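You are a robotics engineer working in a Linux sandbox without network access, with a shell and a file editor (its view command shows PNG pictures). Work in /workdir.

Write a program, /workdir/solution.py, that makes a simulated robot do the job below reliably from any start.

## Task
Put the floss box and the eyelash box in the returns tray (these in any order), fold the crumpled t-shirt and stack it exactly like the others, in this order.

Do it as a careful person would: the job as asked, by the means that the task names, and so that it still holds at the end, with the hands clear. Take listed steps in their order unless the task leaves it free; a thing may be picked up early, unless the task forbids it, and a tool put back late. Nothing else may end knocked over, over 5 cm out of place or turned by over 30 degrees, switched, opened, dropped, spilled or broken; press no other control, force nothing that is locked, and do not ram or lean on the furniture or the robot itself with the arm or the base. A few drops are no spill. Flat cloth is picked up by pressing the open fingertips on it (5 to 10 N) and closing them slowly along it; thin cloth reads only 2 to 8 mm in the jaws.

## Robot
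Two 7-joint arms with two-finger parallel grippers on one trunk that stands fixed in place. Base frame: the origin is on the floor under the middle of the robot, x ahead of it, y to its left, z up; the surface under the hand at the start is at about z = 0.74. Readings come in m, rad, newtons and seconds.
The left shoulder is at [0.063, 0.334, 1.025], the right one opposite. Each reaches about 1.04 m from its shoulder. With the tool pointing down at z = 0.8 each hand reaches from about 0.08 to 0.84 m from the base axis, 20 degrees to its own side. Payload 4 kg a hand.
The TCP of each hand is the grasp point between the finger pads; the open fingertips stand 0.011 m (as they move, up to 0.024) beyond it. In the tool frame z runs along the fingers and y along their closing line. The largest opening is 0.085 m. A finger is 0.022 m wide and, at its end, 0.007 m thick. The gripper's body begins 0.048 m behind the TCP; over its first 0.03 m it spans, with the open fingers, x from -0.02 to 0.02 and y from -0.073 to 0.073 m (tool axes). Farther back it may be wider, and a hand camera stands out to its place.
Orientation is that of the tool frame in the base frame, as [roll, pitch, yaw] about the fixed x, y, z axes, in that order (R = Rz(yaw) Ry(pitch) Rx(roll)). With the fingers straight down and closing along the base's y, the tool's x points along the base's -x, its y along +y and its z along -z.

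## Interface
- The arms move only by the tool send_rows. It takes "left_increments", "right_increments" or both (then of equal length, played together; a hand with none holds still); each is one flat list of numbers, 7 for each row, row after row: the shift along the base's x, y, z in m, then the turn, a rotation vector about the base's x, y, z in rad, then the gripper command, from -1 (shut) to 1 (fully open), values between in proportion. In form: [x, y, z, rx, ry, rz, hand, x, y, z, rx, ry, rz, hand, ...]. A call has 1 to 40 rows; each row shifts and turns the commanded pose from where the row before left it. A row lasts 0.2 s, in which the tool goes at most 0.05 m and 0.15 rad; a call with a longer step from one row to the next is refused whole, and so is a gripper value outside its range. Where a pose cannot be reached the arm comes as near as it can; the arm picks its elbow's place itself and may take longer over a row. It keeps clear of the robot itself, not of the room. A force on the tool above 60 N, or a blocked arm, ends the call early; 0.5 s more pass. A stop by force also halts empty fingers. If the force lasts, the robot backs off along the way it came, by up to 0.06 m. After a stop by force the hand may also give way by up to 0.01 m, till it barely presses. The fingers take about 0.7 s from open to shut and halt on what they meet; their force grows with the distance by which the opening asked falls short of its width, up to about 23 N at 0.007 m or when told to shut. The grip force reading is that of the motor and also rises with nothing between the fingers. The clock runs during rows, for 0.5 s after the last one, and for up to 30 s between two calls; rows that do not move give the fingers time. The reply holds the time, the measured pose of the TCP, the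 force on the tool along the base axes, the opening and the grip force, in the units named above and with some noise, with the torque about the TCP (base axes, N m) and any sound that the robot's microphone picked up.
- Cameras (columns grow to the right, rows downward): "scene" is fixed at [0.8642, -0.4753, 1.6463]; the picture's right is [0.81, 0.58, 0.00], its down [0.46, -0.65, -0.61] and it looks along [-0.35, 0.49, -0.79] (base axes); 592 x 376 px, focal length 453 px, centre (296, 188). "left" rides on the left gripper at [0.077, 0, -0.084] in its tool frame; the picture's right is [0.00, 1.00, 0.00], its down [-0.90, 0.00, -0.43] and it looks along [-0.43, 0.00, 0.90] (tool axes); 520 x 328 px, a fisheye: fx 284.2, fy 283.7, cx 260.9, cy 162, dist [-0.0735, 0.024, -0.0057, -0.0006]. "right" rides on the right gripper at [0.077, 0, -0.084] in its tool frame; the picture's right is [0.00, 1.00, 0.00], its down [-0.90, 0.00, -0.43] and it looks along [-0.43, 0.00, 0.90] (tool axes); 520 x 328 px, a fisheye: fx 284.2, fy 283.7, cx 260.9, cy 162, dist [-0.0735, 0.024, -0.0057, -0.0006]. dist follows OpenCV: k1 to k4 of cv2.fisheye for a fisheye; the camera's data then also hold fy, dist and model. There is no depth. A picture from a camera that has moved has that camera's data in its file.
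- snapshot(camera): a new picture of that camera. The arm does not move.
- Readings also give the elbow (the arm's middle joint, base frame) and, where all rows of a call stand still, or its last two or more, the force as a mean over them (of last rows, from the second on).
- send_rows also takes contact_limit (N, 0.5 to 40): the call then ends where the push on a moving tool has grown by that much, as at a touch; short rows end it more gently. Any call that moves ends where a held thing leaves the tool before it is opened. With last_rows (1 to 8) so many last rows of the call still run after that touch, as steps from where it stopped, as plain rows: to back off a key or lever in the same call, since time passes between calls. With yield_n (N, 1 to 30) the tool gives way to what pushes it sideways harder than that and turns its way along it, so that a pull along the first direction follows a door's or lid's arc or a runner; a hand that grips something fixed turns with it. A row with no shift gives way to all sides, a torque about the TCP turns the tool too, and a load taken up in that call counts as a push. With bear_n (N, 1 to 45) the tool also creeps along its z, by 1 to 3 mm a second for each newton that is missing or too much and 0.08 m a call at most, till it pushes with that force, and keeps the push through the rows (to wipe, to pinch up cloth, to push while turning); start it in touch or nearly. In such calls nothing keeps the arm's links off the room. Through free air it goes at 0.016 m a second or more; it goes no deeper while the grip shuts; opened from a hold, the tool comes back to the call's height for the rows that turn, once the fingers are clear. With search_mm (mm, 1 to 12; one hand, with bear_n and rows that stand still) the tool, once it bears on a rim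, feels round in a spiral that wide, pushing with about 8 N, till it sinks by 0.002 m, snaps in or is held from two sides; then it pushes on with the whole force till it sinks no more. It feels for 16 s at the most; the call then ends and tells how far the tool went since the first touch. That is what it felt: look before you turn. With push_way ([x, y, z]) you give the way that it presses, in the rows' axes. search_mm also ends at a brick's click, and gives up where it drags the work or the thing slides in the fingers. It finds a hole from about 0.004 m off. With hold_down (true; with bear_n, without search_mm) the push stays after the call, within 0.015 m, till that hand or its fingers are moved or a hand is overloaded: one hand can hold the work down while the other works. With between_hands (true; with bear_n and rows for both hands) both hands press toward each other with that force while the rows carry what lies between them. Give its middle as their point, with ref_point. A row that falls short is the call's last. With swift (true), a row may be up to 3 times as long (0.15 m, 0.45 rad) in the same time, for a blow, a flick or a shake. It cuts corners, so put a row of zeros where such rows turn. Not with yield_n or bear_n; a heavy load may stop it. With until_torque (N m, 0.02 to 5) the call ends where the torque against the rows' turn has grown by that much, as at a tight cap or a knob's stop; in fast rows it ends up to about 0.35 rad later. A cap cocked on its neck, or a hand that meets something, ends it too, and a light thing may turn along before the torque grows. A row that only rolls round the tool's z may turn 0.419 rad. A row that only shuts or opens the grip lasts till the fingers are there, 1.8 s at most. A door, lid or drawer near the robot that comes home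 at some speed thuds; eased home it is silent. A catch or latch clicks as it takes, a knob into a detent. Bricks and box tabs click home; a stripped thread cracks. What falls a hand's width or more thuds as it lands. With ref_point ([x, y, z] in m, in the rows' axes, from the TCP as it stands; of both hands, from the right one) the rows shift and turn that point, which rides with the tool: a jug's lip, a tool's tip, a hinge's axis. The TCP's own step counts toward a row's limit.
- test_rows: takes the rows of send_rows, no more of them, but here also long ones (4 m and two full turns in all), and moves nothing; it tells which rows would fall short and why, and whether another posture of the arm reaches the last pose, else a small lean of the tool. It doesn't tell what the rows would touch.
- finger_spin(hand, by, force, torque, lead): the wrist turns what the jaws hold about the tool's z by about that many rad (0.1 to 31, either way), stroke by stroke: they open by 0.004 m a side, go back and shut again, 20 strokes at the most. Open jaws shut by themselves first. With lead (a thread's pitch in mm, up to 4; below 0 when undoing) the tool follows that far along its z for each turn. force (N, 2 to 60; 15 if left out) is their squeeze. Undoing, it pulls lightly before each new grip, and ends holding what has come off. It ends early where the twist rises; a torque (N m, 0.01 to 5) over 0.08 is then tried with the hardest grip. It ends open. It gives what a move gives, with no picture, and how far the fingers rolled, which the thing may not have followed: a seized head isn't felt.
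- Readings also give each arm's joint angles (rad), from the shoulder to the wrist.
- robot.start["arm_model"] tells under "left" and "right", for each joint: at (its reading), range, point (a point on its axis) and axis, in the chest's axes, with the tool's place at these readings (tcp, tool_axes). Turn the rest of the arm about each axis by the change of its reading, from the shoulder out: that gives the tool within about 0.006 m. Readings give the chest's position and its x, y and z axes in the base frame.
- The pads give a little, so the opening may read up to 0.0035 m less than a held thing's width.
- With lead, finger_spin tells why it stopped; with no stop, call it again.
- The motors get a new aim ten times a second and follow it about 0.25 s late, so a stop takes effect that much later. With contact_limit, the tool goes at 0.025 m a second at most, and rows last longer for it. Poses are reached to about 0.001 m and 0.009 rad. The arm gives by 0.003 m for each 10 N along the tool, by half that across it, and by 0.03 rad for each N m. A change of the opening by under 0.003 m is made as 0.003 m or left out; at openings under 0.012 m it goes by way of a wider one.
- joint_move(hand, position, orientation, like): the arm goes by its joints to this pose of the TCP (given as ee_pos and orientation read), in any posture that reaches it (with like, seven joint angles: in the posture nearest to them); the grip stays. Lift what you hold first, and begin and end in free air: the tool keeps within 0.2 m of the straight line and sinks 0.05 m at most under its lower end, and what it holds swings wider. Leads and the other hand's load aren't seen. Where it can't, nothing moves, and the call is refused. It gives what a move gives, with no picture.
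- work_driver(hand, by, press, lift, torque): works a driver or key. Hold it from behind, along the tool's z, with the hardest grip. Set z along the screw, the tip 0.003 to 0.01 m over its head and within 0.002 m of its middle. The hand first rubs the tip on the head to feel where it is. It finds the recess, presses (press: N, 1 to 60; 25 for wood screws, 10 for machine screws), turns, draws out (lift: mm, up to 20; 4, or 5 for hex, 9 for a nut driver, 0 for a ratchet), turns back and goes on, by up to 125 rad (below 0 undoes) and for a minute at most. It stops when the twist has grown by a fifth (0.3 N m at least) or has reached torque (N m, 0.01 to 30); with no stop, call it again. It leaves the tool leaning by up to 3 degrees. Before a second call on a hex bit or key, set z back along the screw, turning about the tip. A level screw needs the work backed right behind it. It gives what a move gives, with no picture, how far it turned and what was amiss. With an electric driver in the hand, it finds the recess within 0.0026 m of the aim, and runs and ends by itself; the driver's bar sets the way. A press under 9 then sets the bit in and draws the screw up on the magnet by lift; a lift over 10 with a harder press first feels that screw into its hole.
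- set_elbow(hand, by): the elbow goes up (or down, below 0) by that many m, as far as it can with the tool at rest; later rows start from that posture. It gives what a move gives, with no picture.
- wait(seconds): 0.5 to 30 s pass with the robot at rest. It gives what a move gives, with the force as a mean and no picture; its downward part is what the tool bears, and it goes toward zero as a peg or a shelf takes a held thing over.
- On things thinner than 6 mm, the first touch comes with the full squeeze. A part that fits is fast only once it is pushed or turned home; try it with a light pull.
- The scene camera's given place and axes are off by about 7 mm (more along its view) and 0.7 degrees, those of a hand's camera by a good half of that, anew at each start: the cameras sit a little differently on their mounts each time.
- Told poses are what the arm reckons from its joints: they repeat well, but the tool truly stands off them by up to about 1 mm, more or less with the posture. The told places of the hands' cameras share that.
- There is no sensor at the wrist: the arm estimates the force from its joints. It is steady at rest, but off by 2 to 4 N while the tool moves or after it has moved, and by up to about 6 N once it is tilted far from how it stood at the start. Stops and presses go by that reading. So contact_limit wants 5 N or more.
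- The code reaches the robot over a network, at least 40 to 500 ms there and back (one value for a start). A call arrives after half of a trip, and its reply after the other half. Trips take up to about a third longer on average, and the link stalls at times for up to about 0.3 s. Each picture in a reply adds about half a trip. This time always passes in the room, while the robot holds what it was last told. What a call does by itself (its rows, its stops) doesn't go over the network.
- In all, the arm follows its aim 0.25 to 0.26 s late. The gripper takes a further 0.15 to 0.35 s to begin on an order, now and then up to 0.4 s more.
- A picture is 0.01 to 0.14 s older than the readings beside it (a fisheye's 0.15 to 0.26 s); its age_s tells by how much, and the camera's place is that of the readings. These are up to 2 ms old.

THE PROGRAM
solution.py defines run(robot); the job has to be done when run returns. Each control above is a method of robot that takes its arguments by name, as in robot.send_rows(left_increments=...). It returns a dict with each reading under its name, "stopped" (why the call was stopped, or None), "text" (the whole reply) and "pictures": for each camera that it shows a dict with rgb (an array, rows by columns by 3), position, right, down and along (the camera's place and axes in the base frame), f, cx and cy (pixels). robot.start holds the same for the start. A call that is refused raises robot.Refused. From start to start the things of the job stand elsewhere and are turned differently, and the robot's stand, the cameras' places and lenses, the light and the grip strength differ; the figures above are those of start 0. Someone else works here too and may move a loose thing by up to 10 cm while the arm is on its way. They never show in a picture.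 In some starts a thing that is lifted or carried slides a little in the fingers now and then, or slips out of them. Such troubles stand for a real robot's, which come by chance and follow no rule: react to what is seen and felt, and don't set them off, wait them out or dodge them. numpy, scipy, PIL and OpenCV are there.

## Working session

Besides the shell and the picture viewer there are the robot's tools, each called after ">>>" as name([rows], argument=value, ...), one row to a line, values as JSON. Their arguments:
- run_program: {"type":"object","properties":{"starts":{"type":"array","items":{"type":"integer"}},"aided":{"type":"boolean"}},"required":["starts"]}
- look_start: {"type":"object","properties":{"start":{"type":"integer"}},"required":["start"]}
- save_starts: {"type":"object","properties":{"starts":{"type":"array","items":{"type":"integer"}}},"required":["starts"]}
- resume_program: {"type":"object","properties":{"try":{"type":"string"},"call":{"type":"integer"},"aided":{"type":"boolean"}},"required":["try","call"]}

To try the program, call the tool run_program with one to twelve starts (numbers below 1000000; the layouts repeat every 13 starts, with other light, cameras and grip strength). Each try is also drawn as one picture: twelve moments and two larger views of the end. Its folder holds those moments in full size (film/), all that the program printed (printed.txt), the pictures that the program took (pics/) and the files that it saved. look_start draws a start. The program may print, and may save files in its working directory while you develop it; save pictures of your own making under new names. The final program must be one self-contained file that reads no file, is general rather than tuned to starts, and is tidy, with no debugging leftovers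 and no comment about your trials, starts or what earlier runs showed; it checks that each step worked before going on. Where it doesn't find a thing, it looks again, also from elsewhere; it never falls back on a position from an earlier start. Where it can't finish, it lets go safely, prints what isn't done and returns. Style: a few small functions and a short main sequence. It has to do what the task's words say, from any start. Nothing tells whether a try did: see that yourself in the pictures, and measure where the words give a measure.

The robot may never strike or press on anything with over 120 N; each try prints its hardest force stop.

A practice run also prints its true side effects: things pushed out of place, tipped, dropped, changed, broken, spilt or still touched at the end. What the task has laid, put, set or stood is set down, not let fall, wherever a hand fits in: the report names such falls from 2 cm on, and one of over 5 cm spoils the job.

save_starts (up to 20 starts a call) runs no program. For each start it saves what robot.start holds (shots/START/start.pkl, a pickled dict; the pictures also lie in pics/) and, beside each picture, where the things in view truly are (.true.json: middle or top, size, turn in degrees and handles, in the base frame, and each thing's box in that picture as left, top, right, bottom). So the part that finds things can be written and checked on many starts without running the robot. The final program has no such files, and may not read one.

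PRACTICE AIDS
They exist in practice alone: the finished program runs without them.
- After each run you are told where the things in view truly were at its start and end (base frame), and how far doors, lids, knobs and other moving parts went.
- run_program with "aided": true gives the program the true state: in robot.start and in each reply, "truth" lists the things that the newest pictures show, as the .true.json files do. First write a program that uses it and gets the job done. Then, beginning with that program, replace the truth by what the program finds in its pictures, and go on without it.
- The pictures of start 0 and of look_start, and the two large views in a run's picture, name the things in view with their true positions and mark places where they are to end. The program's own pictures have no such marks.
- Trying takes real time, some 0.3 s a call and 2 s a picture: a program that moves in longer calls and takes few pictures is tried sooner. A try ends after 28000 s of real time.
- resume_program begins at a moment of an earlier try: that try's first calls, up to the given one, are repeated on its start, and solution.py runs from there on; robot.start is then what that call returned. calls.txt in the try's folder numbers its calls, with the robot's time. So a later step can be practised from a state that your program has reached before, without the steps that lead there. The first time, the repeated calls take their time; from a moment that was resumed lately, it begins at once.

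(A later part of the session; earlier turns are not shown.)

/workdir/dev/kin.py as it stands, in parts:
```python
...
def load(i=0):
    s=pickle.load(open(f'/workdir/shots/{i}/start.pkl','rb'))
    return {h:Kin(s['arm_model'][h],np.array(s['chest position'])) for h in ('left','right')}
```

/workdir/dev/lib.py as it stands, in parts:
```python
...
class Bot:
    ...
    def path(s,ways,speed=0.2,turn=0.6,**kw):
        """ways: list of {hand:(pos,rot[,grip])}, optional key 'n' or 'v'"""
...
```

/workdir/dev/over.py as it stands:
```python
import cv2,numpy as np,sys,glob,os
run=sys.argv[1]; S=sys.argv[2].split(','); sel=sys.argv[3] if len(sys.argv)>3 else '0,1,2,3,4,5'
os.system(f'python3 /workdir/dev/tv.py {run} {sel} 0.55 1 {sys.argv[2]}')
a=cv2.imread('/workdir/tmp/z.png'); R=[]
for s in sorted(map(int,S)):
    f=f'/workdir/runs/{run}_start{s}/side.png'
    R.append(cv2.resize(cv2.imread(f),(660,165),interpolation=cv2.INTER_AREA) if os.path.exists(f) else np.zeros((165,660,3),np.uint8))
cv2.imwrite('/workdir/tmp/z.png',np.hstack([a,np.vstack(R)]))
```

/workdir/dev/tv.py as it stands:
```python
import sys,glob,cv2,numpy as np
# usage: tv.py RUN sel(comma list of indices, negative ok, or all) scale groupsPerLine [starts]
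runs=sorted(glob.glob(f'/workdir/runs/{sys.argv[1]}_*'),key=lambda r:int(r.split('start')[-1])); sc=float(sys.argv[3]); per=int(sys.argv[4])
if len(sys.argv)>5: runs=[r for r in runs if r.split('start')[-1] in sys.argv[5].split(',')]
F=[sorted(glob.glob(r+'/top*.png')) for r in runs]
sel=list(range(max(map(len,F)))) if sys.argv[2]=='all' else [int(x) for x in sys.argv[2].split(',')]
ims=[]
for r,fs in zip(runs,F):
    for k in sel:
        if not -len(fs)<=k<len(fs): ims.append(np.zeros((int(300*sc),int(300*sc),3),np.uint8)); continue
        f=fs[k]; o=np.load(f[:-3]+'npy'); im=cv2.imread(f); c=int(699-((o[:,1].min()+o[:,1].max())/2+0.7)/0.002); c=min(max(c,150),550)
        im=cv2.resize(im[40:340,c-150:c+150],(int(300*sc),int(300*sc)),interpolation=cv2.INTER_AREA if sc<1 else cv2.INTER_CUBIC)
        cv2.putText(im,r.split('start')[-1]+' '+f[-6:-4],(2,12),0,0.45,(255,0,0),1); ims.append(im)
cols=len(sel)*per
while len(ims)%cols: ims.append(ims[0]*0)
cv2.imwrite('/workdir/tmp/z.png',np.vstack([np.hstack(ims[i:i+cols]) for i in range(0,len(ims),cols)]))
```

```bash
cd /workdir; python3 dev/summ.py 036; python3 dev/over.py 036 14,27,31,33,36,37,38,41,43,60,260,269 1,2,3,4,5; python3 -c "
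import cv2; a=cv2.imread('tmp/z.png'); cv2.imwrite('tmp/z.png',cv2.resize(a,None,fx=0.9,fy=0.9,interpolation=cv2.INTER_AREA))"
```

```text
  14 L1  TOP 26 30 42 36 strip [0.444 0.18 ] packet [0.225 0.206] w 0.172..0.196
      corners [[-101, 79], [-112, -83], [98, -101], [94, 84]] neck [95, -25] hem [[72, 26], [54, -20]] seen [-0.115 -0.104] [0.112 0.091]
  27 L1  TOP 27 30 36 46 strip [0.453 0.207] packet [0.198 0.237] w 0.172..0.218
  31 L5  TOP 36 29 41 37 strip [0.462 0.19 ] packet [0.235 0.202] w 0.178..0.192
      corners [[85, 97], [-111, 80], [-94, -91], [113, -59]] neck [87, -35] hem [[38, 17], [111, -49]] seen [-0.117 -0.091] [0.118 0.101]
  33 L7  TOP 26 27 45 40 strip [0.446 0.18 ] packet [0.22  0.198] w 0.17..0.192
      corners [[87, 86], [-115, 79], [-107, -83], [91, -92]] neck [92, -16] hem [[63, 42], [65, -36]] seen [-0.113 -0.092] [0.105 0.089]
  36 L10 TOP 29 36 43 41 strip [0.437 0.18 ] packet [0.231 0.188] w 0.17..0.17
      corners [[89, 102], [-119, 79], [-109, -84], [105, -68]] neck [97, 14] hem [[58, 26], [41, -17]] seen [-0.122 -0.087] [0.115 0.1  ]
  37 L11 TOP 32 26 43 36 strip [0.441 0.176] packet [0.225 0.21 ] w 0.178..0.206
      corners [[-119, 74], [-118, -83], [83, -109], [79, 100]] neck [91, -18] hem [[41, 19], [33, -13]] seen [-0.118 -0.111] [0.105 0.099]
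  38 L12 TOP 29 26 37 35 strip [0.444 0.188] packet [0.218 0.217] w 0.18..0.202
      corners [[-119, 78], [-109, -87], [81, -104], [78, 98]] neck [90, -11] hem [[54, 36], [54, -7]] seen [-0.116 -0.105] [0.103 0.097]
  41 L2  TOP 37 30 42 38 strip [0.482 0.175] packet [0.218 0.204] w 0.168..0.182
      corners [[104, 108], [-111, 77], [-88, -89], [139, -14]] neck [106, -47] hem [[106, -35], [11, 23]] seen [-0.118 -0.089] [0.137 0.109]
  43 L4  TOP 30 27 47 38 strip [0.448 0.18 ] packet [0.219 0.194] w 0.172..0.188
      corners [[72, 67], [-115, 77], [-118, -79], [73, -101]] neck [92, -17] hem [[52, 13], [56, -12]] seen [-0.122 -0.106] [0.098 0.093]
  60 L8  TOP 26 26 41 37 strip [0.444 0.183] packet [0.236 0.198] w 0.174..0.194
      corners [[-110, 83], [-101, -90], [100, -91], [90, 97]] neck [104, -20] hem [[79, 36], [57, 14]] seen [-0.115 -0.097] [0.116 0.098]
 260 L0  TOP 31 26 44 37 strip [0.449 0.187] packet [0.227 0.2  ] w 0.186..0.196
      corners [[-98, 78], [-120, -88], [82, -109], [87, 83]] neck [92, -10] hem [[43, 13], [40, -27]] seen [-0.12  -0.108] [0.108 0.086]
 269 L9  TOP 28 23 43 35 strip [0.448 0.175] packet [0.237 0.204] w 0.168..0.202
      corners [[94, 102], [-110, 77], [-105, -85], [105, -93]] neck [108, 25] hem [[64, 20], [50, 6]] seen [-0.116 -0.096] [0.123 0.1  ]
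```

View /workdir/tmp/z.png

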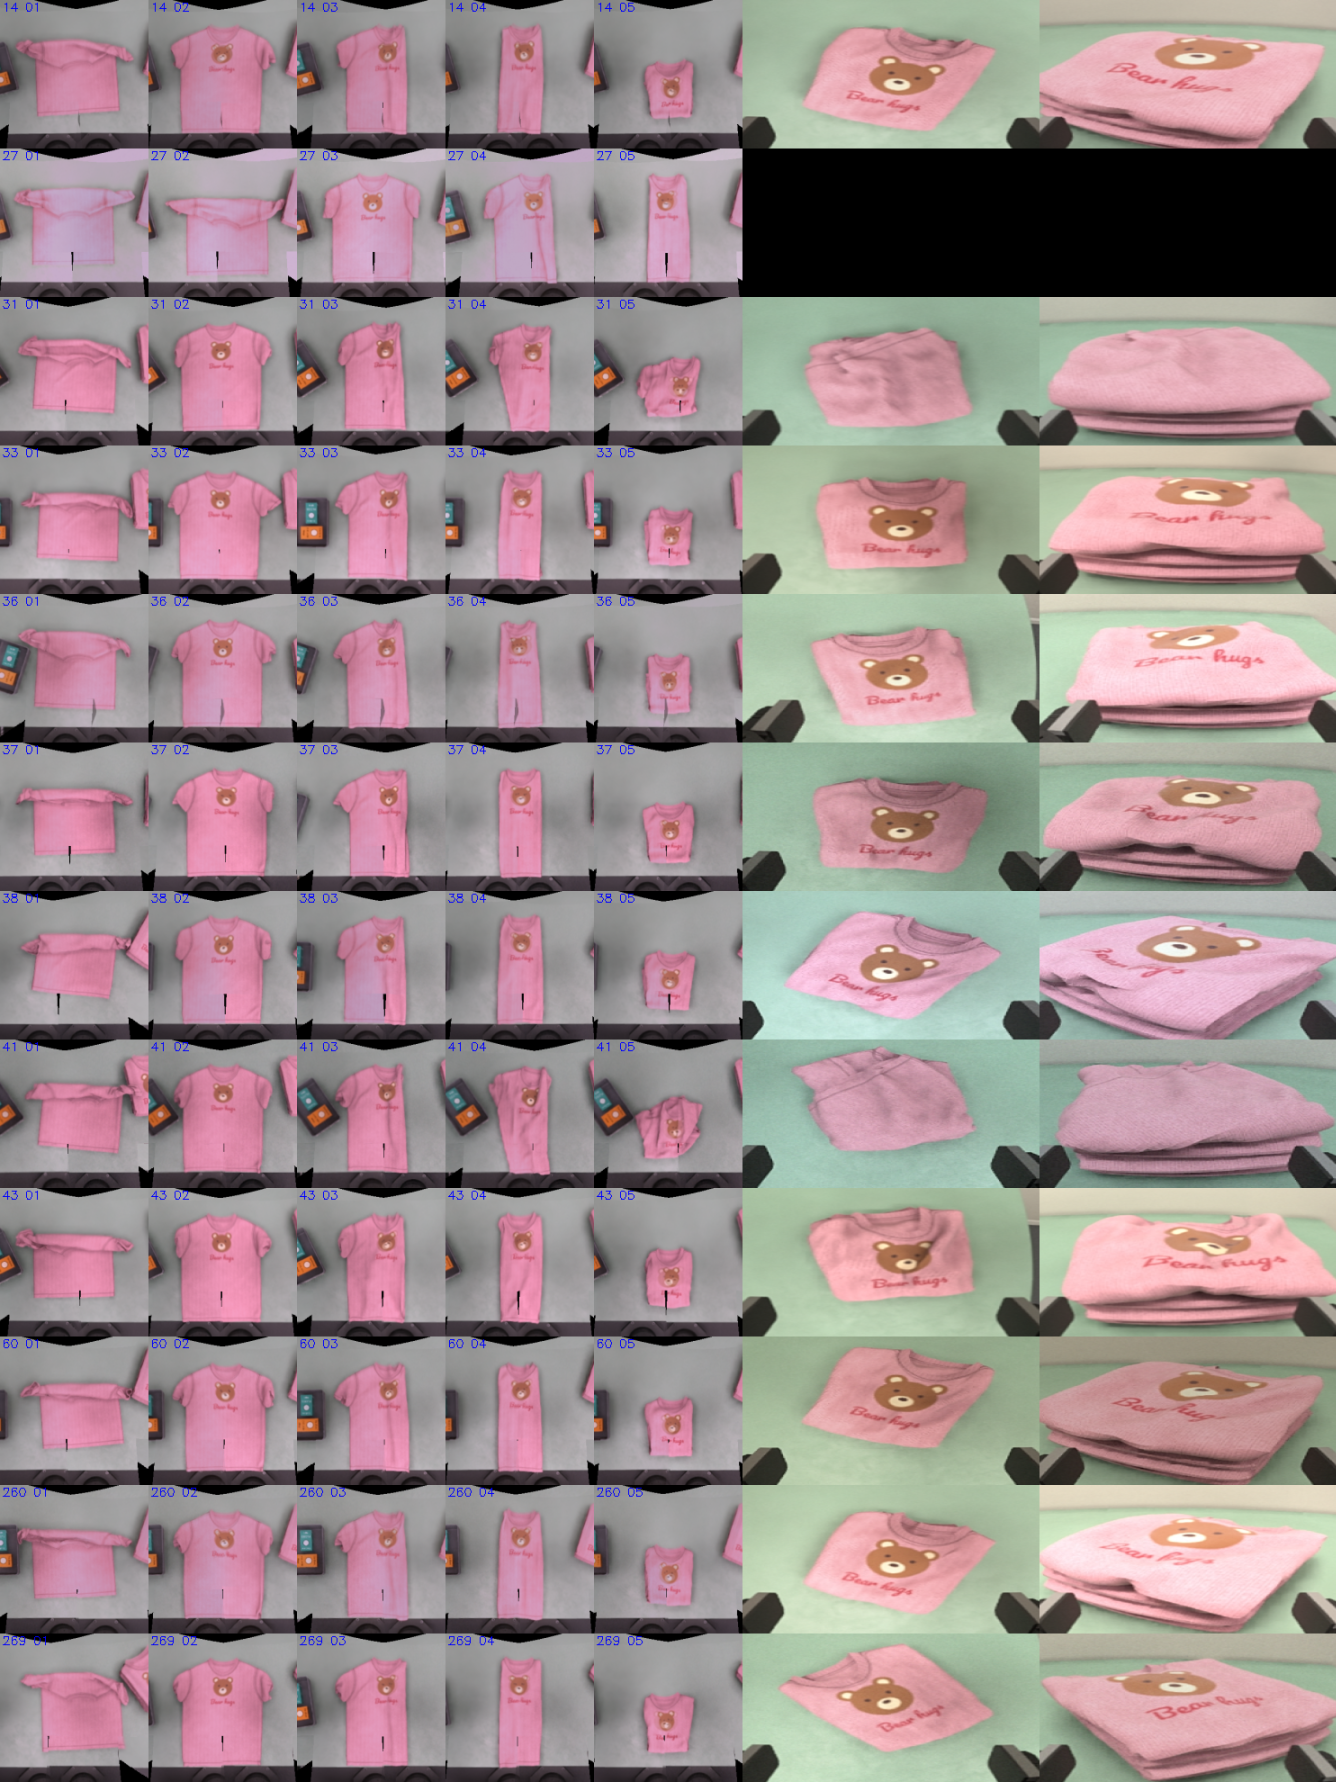

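```bash
cd /workdir; for s in 31 41; do grep -v 'mean force' runs/036_start$s/log.txt | sed -n '/top02/,/top05/p' | grep -v snap | cut -c1-250; done;  echo; grep -v 'mean force' runs/036_start27/log.txt | sed -n '/top00/,/top07/p' | grep '\] hem\|\] fold\|top0\|collar' | cut -c1-190; python3 dev/tv.py 036 2,3,4 1.1 1 31,41; cp tmp/z.png tmp/a.png; python3 - <<'E'
import cv2,numpy as np
a=cv2.imread('tmp/a.png'); R=[]
for k in (1,4,5):
    im=cv2.imread(f'runs/036_start27/top0{k}.png'); o=np.load(f'runs/036_start27/top0{k}.npy')
    for x,y in o: im[359-int(round((x-0.4)/0.002)),699-int(round((y+0.7)/0.002))]=(255,0,0)
    R.append(im[20:350,180:510])
cv2.imwrite('tmp/z.png',np.vstack([a,np.hstack(R)]))
E
```

```text
[80 153s] top02 own [[0.501, 0.189, 0.742], [0.505, -0.113, 0.748], [0.804, -0.145, 0.741], [0.793, 0.199, 0.744]] neck [0.926, 0.035, 0.742] open 0.92 TOP 0.773
[80 153s] hem [0.502 0.034] 2.1 0.314 [[-0.002, 0.154], [0.0, -0.151]] 0.432 0.1376
[80 153s] collar [ 0.0022  0.4337 -0.012 ] [0.41  0.414 0.417 0.421 0.43  0.432 0.426 0.423 0.421 0.419 0.42  0.42
 0.421 0.423 0.425 0.432 0.428 0.42  0.417 0.413 0.408]
[80 153s] collar [ 0.0022  0.4337 -0.012 ] [0.41  0.414 0.417 0.421 0.43  0.432 0.426 0.423 0.421 0.419 0.42  0.42
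 0.421 0.423 0.425 0.432 0.428 0.42  0.417 0.413 0.408]
[85 166s] hold {'left': (0.0045, [-0.4, -0.5, 5.1], 5.6), 'right': (0.0028, [1.3, 1.1, 6.4], 37.5)}
[87 170s] hold {'left': (0.0039, [-1.9, 2.6, -1.9], 4.2), 'right': (0.0028, [2.0, 0.7, 0.0], 38.4)}
[94 182s] top03 own [[0.51, 0.184, 0.742], [0.508, -0.01, 0.742], [0.825, 0.08, 0.741], [0.8, 0.19, 0.743]] neck [0.93, 0.014, 0.742] open 0.66 TOP 0.774
[94 182s] fold -1 [0.507 0.067] -1.3 0.238
[94 182s] collar [0.005  0.4088 0.064 ] [0.418 0.418 0.419 0.421 0.427 0.429 0.419 0.414 0.41  0.406 0.402 0.397
 0.391 0.387 0.383 0.377 0.37  0.36  0.344 0.282 0.   ]
[98 192s] missed ['right']
[100 195s] ! send_rows None ['right hand out of reach, approached as far as the arm can: row 1 (row 1: the arm would meet the other arm; short by 0.009 m and 0.0 rad)']
[102 203s] missed ['right']
[104 205s] ! send_rows None ['right hand out of reach, approached as far as the arm can: row 1 (row 1: the arm would meet the other arm; short by 0.009 m and 0.0 rad)']
[107 209s] hold {'left': (0.0039, [-0.7, 0.8, 4.0], 37.6), 'right': (0.0017, [2.5, -0.7, 7.5], 37.9)}
[109 212s] hold {'left': (0.0039, [-2.7, -0.4, 0.3], 37.8), 'right': (0.0017, [0.1, 0.5, 1.0], 37.0)}
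[116 223s] top04 own [[0.544, 0.054, 0.747], [0.499, 0.033, 0.742], [0.823, 0.086, 0.741], [0.808, 0.197, 0.746]] neck [0.921, 0.023, 0.742] open 0.56 TOP 0.775
[116 223s] fold 1 [0.497 0.053] -1.3 0.165
[116 223s] strip [0.711 0.09 ] -1.0 [0.436 0.251] [array([0.033, 0.05 , 0.065, 0.083, 0.122, 0.109]), array([0.123, 0.124, 0.123, 0.121, 0.118, 0.119])]
[120 236s] hold {'left': (0.0045, [0.4, 0.7, 7.3], 9.8), 'right': (0.0081, [-1.6, 5.3, 13.3], 19.9)}
[122 240s] hold {'left': (0.0045, [-0.7, -0.2, -2.0], 9.1), 'right': (0.0067, [0.6, 5.3, 2.1], 16.0)}
[128 249s] top05 own [[0.689, 0.068, 0.759], [0.731, 0.038, 0.742], [0.735, 0.056, 0.741], [0.678, 0.182, 0.744]] neck [0.79, 0.012, 0.742] open 0.34 TOP 0.785
[94 178s] top02 own [[0.501, 0.242, 0.742], [0.502, -0.069, 0.752], [0.805, -0.089, 0.741], [0.795, 0.264, 0.746]] neck [0.925, 0.077, 0.742] open 0.92 TOP 0.777
[94 178s] hem [0.508 0.087] -0.4 0.318 [[-0.007, 0.155], [-0.009, -0.15]] 0.431 0.1379
[94 178s] collar [0.0025 0.4328 0.    ] [0.409 0.413 0.417 0.421 0.431 0.431 0.425 0.423 0.42  0.418 0.418 0.418
 0.42  0.422 0.424 0.43  0.428 0.42  0.414 0.41  0.406]
[94 178s] collar [0.0025 0.4328 0.    ] [0.409 0.413 0.417 0.421 0.431 0.431 0.425 0.423 0.42  0.418 0.418 0.418
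 0.42  0.422 0.424 0.43  0.428 0.42  0.414 0.41  0.406]
[99 187s] hold {'left': (0.0032, [0.1, -1.4, 3.8], 36.0), 'right': (0.0032, [-0.4, 2.4, 6.6], 35.3)}
[101 190s] hold {'left': (0.0032, [-0.1, -1.1, -2.4], 36.4), 'right': (0.0032, [0.7, 2.6, 0.6], 36.0)}
[108 204s] top03 own [[0.504, 0.231, 0.742], [0.504, 0.04, 0.741], [0.834, 0.133, 0.741], [0.8, 0.263, 0.747]] neck [0.922, 0.062, 0.742] open 0.67 TOP 0.773
[108 204s] fold -1 [0.51  0.116] -2.4 0.238
[108 204s] collar [0.0063 0.4069 0.078 ] [0.415 0.415 0.419 0.422 0.426 0.425 0.419 0.415 0.41  0.406 0.401 0.397
 0.39  0.384 0.38  0.373 0.365 0.354 0.34  0.324 0.301]
[112 218s] missed ['right']
[116 227s] missed ['right']
[121 234s] hold {'left': (0.0038, [0.8, -1.7, 3.0], 10.0), 'right': (0.0019, [0.2, 2.6, 7.7], 35.8)}
[123 237s] hold {'left': (0.0038, [-2.4, 0.6, -2.7], 9.5), 'right': (0.0019, [0.3, 3.1, 0.5], 35.8)}
[130 248s] top04 own [[0.531, 0.115, 0.742], [0.502, 0.071, 0.742], [0.832, 0.135, 0.742], [0.84, 0.23, 0.744]] neck [0.918, 0.068, 0.742] open 0.56 TOP 0.778
[130 248s] fold 1 [0.498 0.109] -1.9 0.166
[130 248s] strip [0.712 0.137] -0.6 [0.439 0.252] [array([0.041, 0.06 , 0.077, 0.088, 0.11 , 0.105]), array([0.123, 0.112, 0.111, 0.112, 0.112, 0.125])]
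[134 261s] hold {'left': (0.0051, [1.8, 0.4, 8.6], 8.1), 'right': (0.0067, [-2.6, 3.2, 9.7], 16.6)}
[136 264s] hold {'left': (0.0048, [-0.4, -1.3, -1.2], 6.3), 'right': (0.0064, [-0.5, 5.0, 2.4], 15.1)}
[142 275s] top05 own [[0.716, 0.158, 0.744], [0.734, 0.101, 0.742], [0.771, 0.078, 0.752], [0.725, 0.227, 0.743]] neck [0.804, 0.076, 0.742] open 0.34 TOP 0.796

[81 128s] top00 own [[0.813, 0.156, 0.763], [0.667, 0.007, 0.771], [0.78, -0.206, 0.741], [0.568, 0.048, 0.753]] neck [0.769, 0.047, 0.742] open 0.42 TOP 0.788
[81 128s] hem [ 0.678 -0.064] 24.4 0.228 [[-0.053, 0.159], [0.019, -0.171]] 0.267 0.0596
[94 155s] top01 own [[0.568, 0.166, 0.742], [0.572, -0.163, 0.746], [0.834, -0.239, 0.748], [0.835, 0.226, 0.753]] neck [0.767, -0.002, 0.746] open 0.72 TOP 0.768
[94 155s] hem [0.593 0.045] 0.7 0.16 [[-0.024, 0.119], [-0.02, -0.211]] 0.286 0.0769
[107 178s] top02 own [[0.524, 0.128, 0.742], [0.531, -0.198, 0.751], [0.793, -0.248, 0.776], [0.805, 0.207, 0.753]] neck [0.733, -0.025, 0.746] open 0.73 TOP 0.785
[107 178s] hem [ 0.529 -0.037] 0.8 0.331 [[-0.001, 0.163], [-0.002, -0.163]] 0.313 0.1073
[107 178s] collar [ 0.0044  0.3172 -0.014 ] [0.305 0.305 0.305 0.306 0.306 0.308 0.308 0.306 0.306 0.306 0.307 0.307
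[120 200s] top03 own [[0.499, 0.168, 0.746], [0.501, -0.141, 0.753], [0.805, -0.157, 0.741], [0.809, 0.177, 0.741]] neck [0.927, 0.011, 0.742] open 0.92 TOP 0.769
[120 200s] hem [0.502 0.01 ] 0.8 0.322 [[-0.006, 0.156], [-0.006, -0.152]] 0.437 0.1406
[120 200s] collar [ 0.0023  0.438  -0.006 ] [0.413 0.417 0.421 0.425 0.433 0.435 0.43  0.426 0.424 0.424 0.422 0.424
[120 200s] collar [ 0.0023  0.438  -0.006 ] [0.413 0.417 0.421 0.425 0.433 0.435 0.43  0.426 0.424 0.424 0.422 0.424
[134 228s] top04 own [[0.498, 0.15, 0.742], [0.508, -0.071, 0.742], [0.815, 0.05, 0.741], [0.806, 0.173, 0.741]] neck [0.925, -0.005, 0.742] open 0.69 TOP 0.768
[134 228s] fold -1 [0.516 0.051] -0.5 0.187
[134 228s] collar [ 0.0125  0.4184 -0.048 ] [0.015 0.137 0.291 0.415 0.419 0.416 0.412 0.406 0.406 0.404 0.404 0.406
[148 249s] top05 own [[0.497, 0.016, 0.742], [0.509, -0.054, 0.741], [0.817, -0.04, 0.752], [0.824, -0.032, 0.755]] neck [0.924, 0.006, 0.742] open 0.47 TOP 0.77
[148 249s] fold 1 [ 0.499 -0.009] 2.0 0.174
[148 249s] collar [ 0.0032  0.4386 -0.006 ] [0.    0.    0.39  0.425 0.431 0.435 0.433 0.428 0.426 0.425 0.423 0.425
[162 270s] top06 own [[0.495, 0.017, 0.742], [0.507, -0.036, 0.742], [0.818, -0.029, 0.752], [0.824, -0.03, 0.754]] neck [0.925, 0.017, 0.742] open 0.46 TOP 0.769
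[162 270s] fold 1 [ 0.505 -0.009] 4.0 0.163
[162 270s] collar [ 0.008   0.4299 -0.01  ] [0.    0.    0.    0.409 0.42  0.424 0.425 0.42  0.416 0.415 0.416 0.417
[176 289s] top07 own [[0.496, 0.017, 0.743], [0.509, -0.028, 0.741], [0.82, -0.023, 0.752], [0.826, -0.026, 0.751]] neck [0.925, 0.033, 0.742] open 0.47 TOP 0.769
```

View /workdir/tmp/z.png

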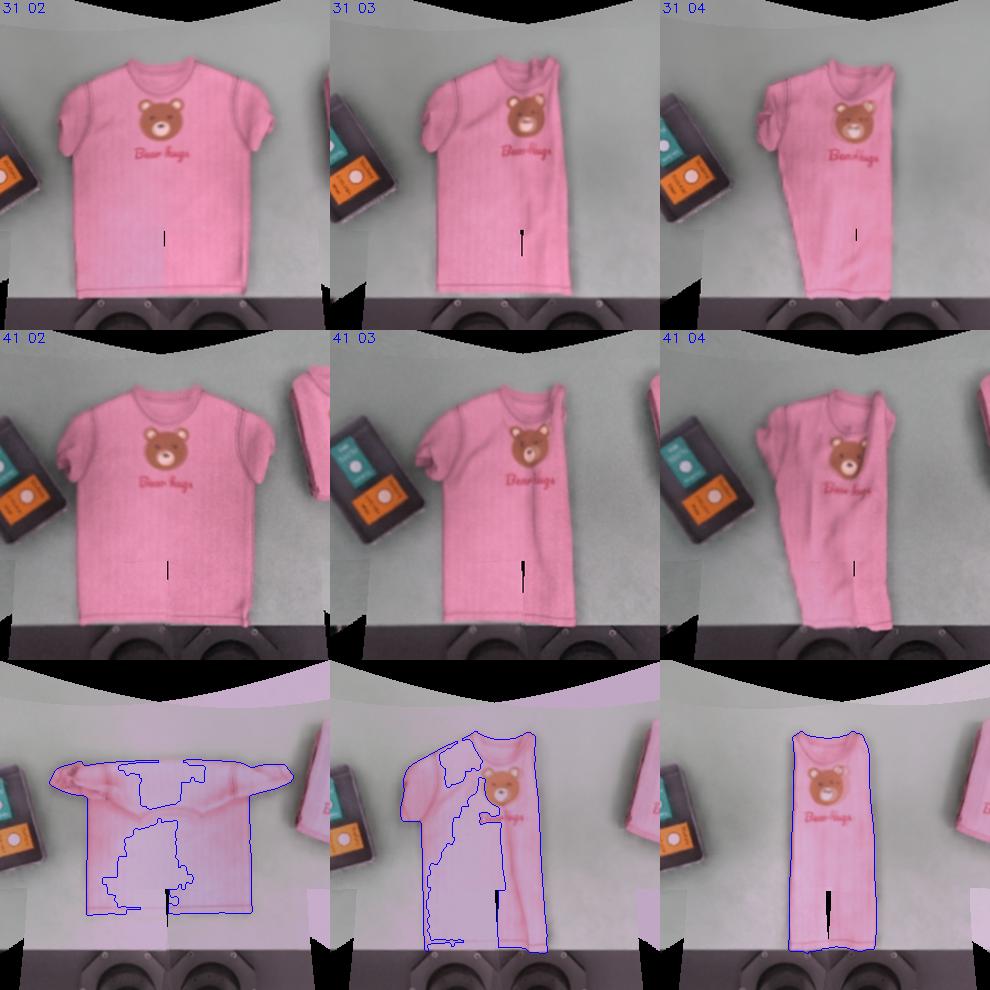

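```bash
cd /workdir; ls runs/036_start27/pics | grep 'png' | grep -v scene | sed -n 24,40p | tr '\n' ' '; python3 - <<'E'
import cv2,glob,numpy as np
r='runs/036_start27/pics/'
L=sorted(glob.glob(r+'*_left.png')); 
pairs=[(f,r+'%03d_right.png'%(int(f[-12:-9])+1)) for f in L]; import os
pairs=[p for p in pairs if os.path.exists(p[1])]; print(pairs)
sel=[pairs[i] for i in (1,5,8)]
cv2.imwrite('tmp/z.png',np.vstack([np.hstack([cv2.imread(p[k]) for p in sel]) for k in (0,1)]))
for k in (0,1):
    a=cv2.imread(sel[1][k])[...,::-1]; print(a[140,20:520:25].tolist())
E
```

```text
082_left.png 095_left.png 097_left.png 099_left.png 100_right.png 116_left.png 117_right.png 129_left.png 130_right.png 143_left.png 144_right.png 160_left.png 161_right.png 174_left.png 175_right.png 189_left.png 190_right.png [('runs/036_start27/pics/006_left.png', 'runs/036_start27/pics/007_right.png'), ('runs/036_start27/pics/009_left.png', 'runs/036_start27/pics/010_right.png'), ('runs/036_start27/pics/012_left.png', 'runs/036_start27/pics/013_right.png'), ('runs/036_start27/pics/099_left.png', 'runs/036_start27/pics/100_right.png'), ('runs/036_start27/pics/116_left.png', 'runs/036_start27/pics/117_right.png'), ('runs/036_start27/pics/129_left.png', 'runs/036_start27/pics/130_right.png'), ('runs/036_start27/pics/143_left.png', 'runs/036_start27/pics/144_right.png'), ('runs/036_start27/pics/160_left.png', 'runs/036_start27/pics/161_right.png'), ('runs/036_start27/pics/174_left.png', 'runs/036_start27/pics/175_right.png'), ('runs/036_start27/pics/189_left.png', 'runs/036_start27/pics/190_right.png'), ('runs/036_start27/pics/204_left.png', 'runs/036_start27/pics/205_right.png'), ('runs/036_start27/pics/211_left.png', 'runs/036_start27/pics/212_right.png'), ('runs/036_start27/pics/225_left.png', 'runs/036_start27/pics/226_right.png'),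 ('runs/036_start27/pics/238_left.png', 'runs/036_start27/pics/239_right.png'), ('runs/036_start27/pics/252_left.png', 'runs/036_start27/pics/253_right.png'), ('runs/036_start27/pics/265_left.png', 'runs/036_start27/pics/266_right.png'), ('runs/036_start27/pics/278_left.png', 'runs/036_start27/pics/279_right.png'), ('runs/036_start27/pics/291_left.png', 'runs/036_start27/pics/292_right.png'), ('runs/036_start27/pics/304_left.png', 'runs/036_start27/pics/305_right.png'), ('runs/036_start27/pics/321_left.png', 'runs/036_start27/pics/322_right.png'), ('runs/036_start27/pics/338_left.png', 'runs/036_start27/pics/339_right.png'), ('runs/036_start27/pics/357_left.png', 'runs/036_start27/pics/358_right.png'), ('runs/036_start27/pics/371_left.png', 'runs/036_start27/pics/372_right.png'), ('runs/036_start27/pics/383_left.png', 'runs/036_start27/pics/384_right.png')]
[[83, 102, 106], [81, 99, 106], [192, 221, 191], [192, 223, 190], [148, 155, 145], [254, 192, 104], [255, 249, 230], [121, 119, 111], [180, 207, 177], [190, 214, 183], [210, 217, 192], [255, 230, 236], [253, 240, 247], [255, 237, 249], [254, 229, 239], [254, 217, 224], [254, 221, 229], [235, 255, 224], [254, 241, 249], [255, 255, 254]]
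[[193, 206, 182], [223, 155, 87], [117, 132, 108], [165, 184, 153], [255, 183, 187], [254, 209, 214], [255, 206, 212], [255, 212, 217], [252, 173, 177], [248, 169, 173], [255, 191, 196], [255, 192, 196], [207, 222, 189], [175, 185, 158], [244, 184, 189], [255, 221, 222], [255, 226, 227], [218, 236, 202], [219, 237, 204], [226, 213, 196]]
```

View /workdir/tmp/z.png

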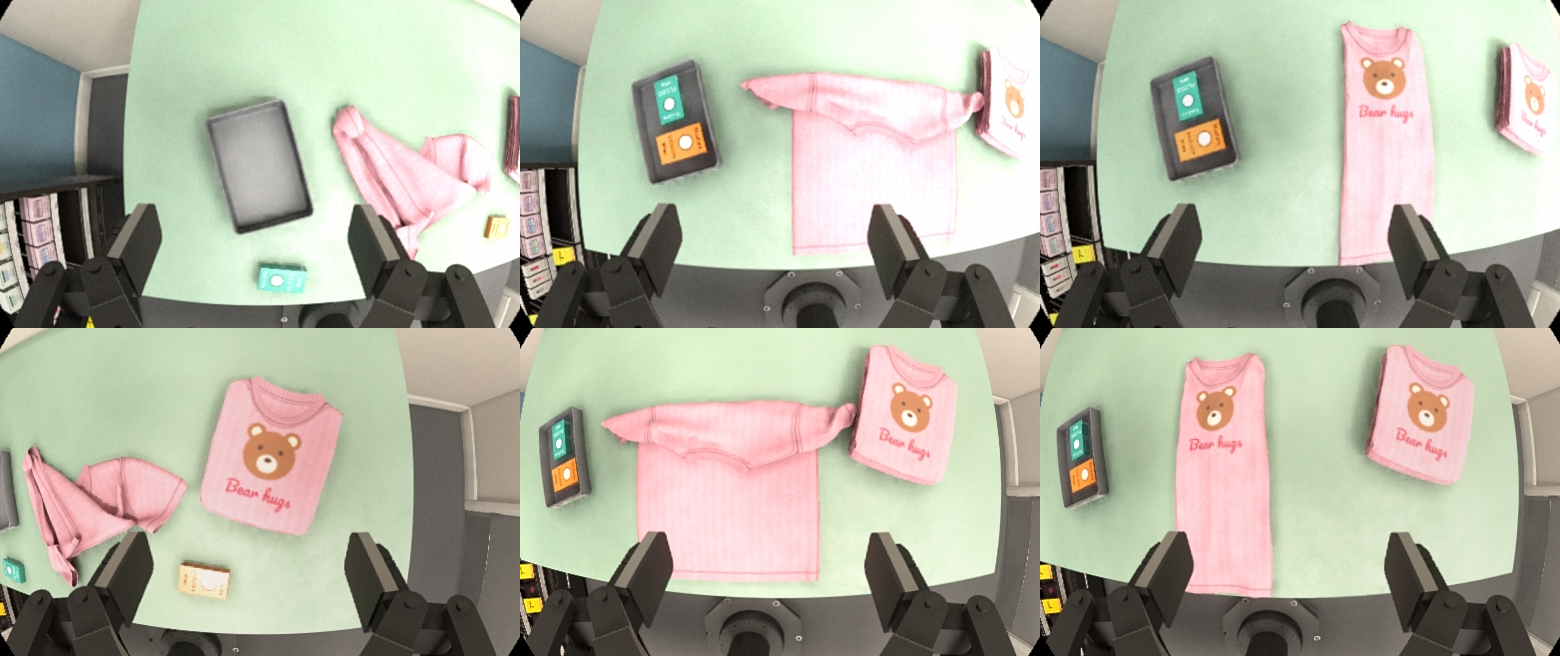

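```bash
cd /workdir; wc -l dev/prog.py; sed -n 1,330p dev/prog.py
```

```text
880 dev/prog.py
"""Put two boxes in the returns tray, then fold the crumpled t-shirt and stack it on the pile.

The shirt is hung out twice to get it flat and face up. Its sides and then its lower half are laid
under the chest, and the packet is laid on the pile. Lengths are in m and angles in degrees.
"""
from collections import namedtuple
from contextlib import contextmanager, suppress
from itertools import combinations, permutations, product

import cv2
import numpy as np
from scipy.spatial.transform import Rotation

SIDE = {"left": 1, "right": -1}
OTHER = {"left": "right", "right": "left"}
TABLE = 0.74
OPEN = 0.085
UP = np.array([0.0, 0.0, 1.0])
REACH = 0.712  # from shoulder to wrist
CAMERA, SIGHT = np.array([0.077, 0, -0.084]), np.array([-0.423, 0, 0.906])  # in the tool's axes
FINGERS = [*product((-0.011, 0.011), (-0.037, 0.037), [0.02]), *product((-0.02, 0.02), np.linspace(-0.065, 0.065, 5), [-0.035])]

RES = 0.002
ORIGIN = np.array([0.40, -0.70])
GRID = ORIGIN + RES * np.stack(np.mgrid[:360, :700], -1)

# Half the outline of the spread shirt: along it from the hem, and across from its middle.
HALF_SHIRT = np.array([(0, 0.16), (-0.26, 0.16), (-0.235, 0.205), (-0.335, 0.255), (-0.40, 0.135), (-0.445, 0.055)])
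HALF_WIDTH, LENGTH = HALF_SHIRT[0, 1], -HALF_SHIRT[-1, 0]

P = dict(lines=(0.004, 0.02), swing=0.15, settle=2, short=-0.014, t2=0.035, lean2=40, o2=0.06, back3=0.016, o3=0.05, over=0.04, roll=(70, 55, 35), pat=0.012, land=0.008, dip=0.97, drag=0.2)
COLLAR = ([0, 0.025, 0.04, 0.046, 0.135], [-0.015, -0.013, -0.003, 0, -0.05])

Pose = namedtuple("Pose", "position turn opening")
Block = namedtuple("Block", "name colour size")


class Trouble(Exception):
    """A step did not work."""


def note(*words):
    pass


# ---------------------------------------------------------------- geometry

def heading(yaw):
    return np.array([np.cos(np.radians(yaw)), np.sin(np.radians(yaw))])


def bearing(vector):
    return np.degrees(np.arctan2(vector[1], vector[0]))


def wrap(angle, period=360.0):
    return (angle + period / 2) % period - period / 2


def distance(a, b):
    return np.linalg.norm(np.subtract(a, b), axis=-1)


def share(value, low, high):
    return np.clip((value - low) / (high - low), 0, 1)


class Frame:
    """A place on the table with a heading; s runs along the heading and t to its left."""

    def __init__(self, origin, yaw, size=None):
        self.origin, self.yaw, self.size = np.array(origin[:2], float), yaw, size
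        self.axes = np.array([heading(yaw), heading(yaw + 90)])

    def at(self, s, t, *z):
        return np.append(self.origin + np.array([s, t]) @ self.axes, z)

    def local(self, points):
        return (np.asarray(points)[..., :2] - self.origin) @ self.axes.T

    def gap(self, points):
        """How far points lie outside the frame's rectangle."""
        return (abs(self.local(points)) - np.array(self.size[:2]) / 2).max(-1)


def rectangle(points):
    """The smallest rectangle round the points, heading along its long side, away from the robot."""
    centre, size, angle = cv2.minAreaRect((points * 1000).astype(np.float32))
    yaw = angle if size[0] >= size[1] else angle + 90
    return Frame(np.array(centre) / 1000, wrap(yaw, 180), np.sort(size)[::-1] / 1000 + RES)


def area(outline):
    return cv2.contourArea(outline.astype(np.float32))


def turned(turn, axis, angle):
    return Rotation.from_rotvec(np.radians(angle) * np.asarray(axis)) * turn


def between(first, second, part):
    return Rotation.from_rotvec(part * (second * first.inv()).as_rotvec()) * first


def tool(yaw, lean=0.0, toward=None):
    """Fingers down with the camera toward yaw, then leant so that they point toward a heading."""
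    upright = Rotation.from_euler("xz", [180, yaw], degrees=True)
    return turned(upright, [*heading((yaw if toward is None else toward) - 90), 0], lean)


def tips_at(point, turn, opening=0.0):
    """The pose that has the fingertips round a point, with their lowest corner at its height."""
    axes = turn.as_matrix()
    beyond = np.sqrt(0.057 ** 2 - (opening / 2 - 0.0055) ** 2) - 0.0325
    rise = 0.011 * abs(axes[2, 0]) + (opening / 2 + 0.007) * abs(axes[2, 1])
    return Pose(np.asarray(point) - beyond * axes[:, 2] + rise * UP, turn, opening)


def shifted(pose, by):
    return pose._replace(position=pose.position + by)


def shoulder(hand):
    return np.array([0.063, SIDE[hand] * 0.334, 1.025])


def wrist_from_shoulder(hand, pose):
    return pose.position - 0.31 * pose.turn.as_matrix()[:, 2] - shoulder(hand)


def in_reach(hand, pose):
    return np.linalg.norm(wrist_from_shoulder(hand, pose)) < REACH


def within_reach(hand, pose):
    """The pose drawn level toward the shoulder as far as the arm needs."""
    *out, up = wrist_from_shoulder(hand, pose)
    excess = max(0, np.hypot(*out) - np.sqrt(REACH ** 2 - up ** 2))
    return shifted(pose, [*-excess * heading(bearing(out)), 0])


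def looking(hand, spot):
    """The pose from which a hand's camera looks down on a spot as steeply as the arm allows."""
    outward = bearing(spot - shoulder(hand)[:2])
    for turn in (tool(0, 25), tool(outward, 35), tool(outward, 45), tool(outward, 55)):
        pose = Pose(np.array([*spot, TABLE]) - turn.apply(CAMERA + 0.47 * SIGHT), turn, OPEN)
        if in_reach(hand, pose):
            break
    return within_reach(hand, pose)


def resting(hand, clear_of=0.0):
    """The pose in which a hand waits on its own side, clear of a y where the other works."""
    return looking(hand, [0.654, SIDE[hand] * np.clip(0.33 + SIDE[hand] * clear_of, 0.33, 0.65)])


# ---------------------------------------------------------------- arms

class Arms:
    """Moves the hands through poses; a step is a dict from hand to Pose."""

    def __init__(self, robot):
        self.robot, self.state = robot, dict(robot.start)
        self.opening = {hand: OPEN for hand in SIDE}

    def pose(self, hand):
        turn = Rotation.from_euler("xyz", self.state[hand + "_orientation"])
        return Pose(np.array(self.state[hand + "_ee_pos"]), turn, self.opening[hand])

    def width(self, hand):
        return self.state[hand + "_grip_width"]

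    def rows(self, steps, speed):
        now = {hand: self.pose(hand) for step in steps for hand in step}
        rows = {hand: [] for hand in now}
        for step in steps:
            goal = {**now, **step}
            shifts = {hand: goal[hand].position - now[hand].position for hand in now}
            turns = {hand: (goal[hand].turn * now[hand].turn.inv()).as_rotvec() for hand in now}
            count = 1 + int(max(max(np.linalg.norm(shifts[hand]) / (0.2 * speed), np.linalg.norm(turns[hand]) / 0.145) for hand in now))
            for hand in now:
                for opening in np.linspace(now[hand].opening, goal[hand].opening, count + 1)[1:]:
                    rows[hand].append([*shifts[hand] / count, *turns[hand] / count, np.clip(2 * opening / OPEN - 1, -1, 1)])
            now = goal
        return {hand + "_increments": np.array(rows[hand]) for hand in now}, now

    def send(self, rows, **options):
        reply = self.robot.send_rows(**{key: np.ravel(part).tolist() for key, part in rows.items()}, **options)
        self.state.update(reply)
        return reply["stopped"]

    def go(self, *steps, speed=0.24, **options):
        """Goes through the steps; returns whether a contact limit ended the move."""
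        for _ in range(2):
            rows, goal = self.rows(steps, speed)
            self.opening.update({hand: pose.opening for hand, pose in goal.items()})
            for first in range(0, max(map(len, rows.values())), 40):
                stopped = self.send({key: part[first:first + 40] for key, part in rows.items()}, **options)
                if stopped and "contact_limit" in options:
                    return True
                if stopped:
                    raise Trouble(f"a move was stopped: {stopped}")
            if all(distance(self.pose(hand).position, pose.position) < 0.012 for hand, pose in goal.items()):
                return False
            note("short", {hand: (pose.position.round(3), self.pose(hand).position.round(3), self.state[hand + "_joint angles"]) for hand, pose in goal.items()})
            steps = (goal, goal)
        raise Trouble("a hand did not reach its place")

    def grip(self, hands, opening):
        self.opening.update({hand: opening for hand in hands})
        self.send({hand + "_increments": [0] * 6 + [2 * opening / OPEN - 1] for hand in hands})

    def shift(self, hands, by, **options):
        return self.go({hand: shifted(self.pose(hand), by) for hand in hands}, **options)

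    def rise(self, hands, by):
        self.go({hand: within_reach(hand, shifted(self.pose(hand), by * UP)) for hand in hands})

    def unfold(self):
        """Brings both arms into the posture that reaches over the table."""
        for hand in SIDE:
            pose = resting(hand)
            self.state.update(self.robot.joint_move(
                hand=hand, position=pose.position.tolist(), orientation=pose.turn.as_euler("xyz").tolist(),
                like=[0, 0.6, 0, 1.3, 0, 1.2, 0]))


def let_go(arms):
    """Lowers whatever the hands hold onto what lies below, opens them and lifts them clear."""
    holding = [hand for hand in SIDE if arms.width(hand) > arms.opening[hand] + 0.0008]
    lower = {hand: shifted(arms.pose(hand), (TABLE + 0.03 - arms.pose(hand).position[2]) * UP) for hand in holding}
    with suppress(Trouble, arms.robot.Refused):
        if holding:
            arms.go(lower, contact_limit=8)
    for hand in SIDE:
        with suppress(Trouble, arms.robot.Refused):
            arms.grip([hand], min(OPEN, arms.width(hand) + 0.025))
            arms.rise([hand], max(0, 0.95 - arms.pose(hand).position[2]))


@contextmanager
def attempt(arms):
    """A step that may fail and be tried anew."""
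    try:
        yield
    except Trouble as trouble:
        print("Trying again:", trouble)
        let_go(arms)


# ---------------------------------------------------------------- seeing

class View:
    """A picture that can be laid flat on any level plane."""

    def __init__(self, picture, mount=np.zeros(3)):
        self.picture = picture
        self.axes = np.array([picture[key] for key in ("right", "down", "along")], float)
        self.position = np.array(picture["position"]) + mount @ self.axes
        self.colours = cv2.GaussianBlur(picture["rgb"].astype(np.float32), (0, 0), 0.6)
        if picture.get("model") == "fisheye":
            v, u = np.indices(self.colours.shape[:2])
            u, v = abs(u - picture["cx"]), v - picture["cy"]
            fingers = (u > 82) & (v > np.maximum(36, 0.9 * u - 105))
            self.colours[fingers | (np.hypot(u, v) > 270)] = np.nan
        seen = self.flat(TABLE)[GRID[..., 0] > 0.52]
        seen = seen[np.isfinite(seen[:, 0])]
        green = seen @ [-1, 2, -1]
        table = np.median(seen[green >= np.percentile(green, 70)], 0)
        self.dazzled = table.min() > 245
        self.colours = np.dstack([self.colours / table, share(self.colours[..., 1], 250, 240)]).astype(np.float32)

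    def flat(self, z):
        """Over GRID at height z: red, green and blue as shares of the table's, and 1 where not burnt out."""
        rays = (np.dstack([GRID, np.full(GRID.shape[:2], z)]) - self.position) @ self.axes.T
        off = np.hypot(rays[..., 0], rays[..., 1]) + 1e-9
        angle = np.minimum(np.arctan2(off, rays[..., 2]), 1.4)
        lens = self.picture
        fisheye = lens.get("model") == "fisheye"
        radius = angle * np.polyval([*lens["dist"][::-1], 1], angle ** 2) if fisheye else np.tan(angle)
        pixels = rays[..., :2] * (lens["f"] * radius / off)[..., None] + [lens["cx"], lens["cy"]]
        return cv2.remap(self.colours, pixels.astype(np.float32), None, cv2.INTER_LINEAR, borderValue=(np.nan,) * 4)


def mount_error(pictures):
    """How far a hand's camera sits off its told place, from where it sees the open fingertips."""
    light = np.max([cv2.GaussianBlur(p["rgb"].max(2).astype(np.float32), (0, 0), 0.8) for p in pictures], 0)
    marks = []
    for window in (light[185:262, 135:205], light[185:262, 315:385][:, ::-1]):
        dark = window < np.percentile(window, [3, 70]) @ [0.7, 0.3]
        marks += [np.argmax(dark.sum(1) > 2), 70 - np.argmax(dark.sum(0)[::-1] > 2)]
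    left_top, left_in, right_top, right_in = marks
    error = np.array([right_in - left_in + 1, 50 - left_top - right_top, 64 - left_in - right_in]) * [0.00027, 0.0003, 0.0005]
    return error if abs(error).max() < 0.011 and abs(left_top - right_top) < 6 else np.zeros(3)


class Eyes:
    """Takes views with the hands' cameras."""

    def __init__(self, arms):
        self.arms = arms
        taken = {hand: [arms.robot.start["pictures"][hand]] for hand in SIDE}
        for x, y in ((0.654, 0.33), (0.77, 0.33), (0.72, 0.14)):
            self.aim({hand: (x, side * y) for hand, side in SIDE.items()})
            for hand in SIDE:
                taken[hand].append(self.picture(hand))
        self.mount = {hand: mount_error(taken[hand]) for hand in SIDE}
        views = {hand: [View(picture, self.mount[hand]) for picture in taken[hand]] for hand in SIDE}
        self.good = [hand for hand in SIDE if not all(view.dazzled for view in views[hand][1:])] or list(SIDE)
        self.first = [view for hand in self.good for view in views[hand]]

    def aim(self, spots):
        step = {hand: looking(hand, spot) for hand, spot in spots.items()}
        for hand in set(SIDE) - set(step):
            step[hand] = resting(hand, step[OTHER[hand]].position[1])
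        self.arms.go(step, step)

    def picture(self, hand):
        return self.arms.robot.snapshot(camera=hand)["pictures"][hand]

    def view(self, hand):
        return View(self.picture(hand), self.mount[hand])

    def from_above(self, spot):
        """One view from over a spot, or from as near to it as a working camera gets."""
        hand = max(self.good, key=lambda hand: SIDE[hand] * spot[1])
        self.aim({hand: (np.clip(spot[0], 0.56, 0.8), spot[1])})
        return self.view(hand)

    def from_both_sides(self, x, y):
```

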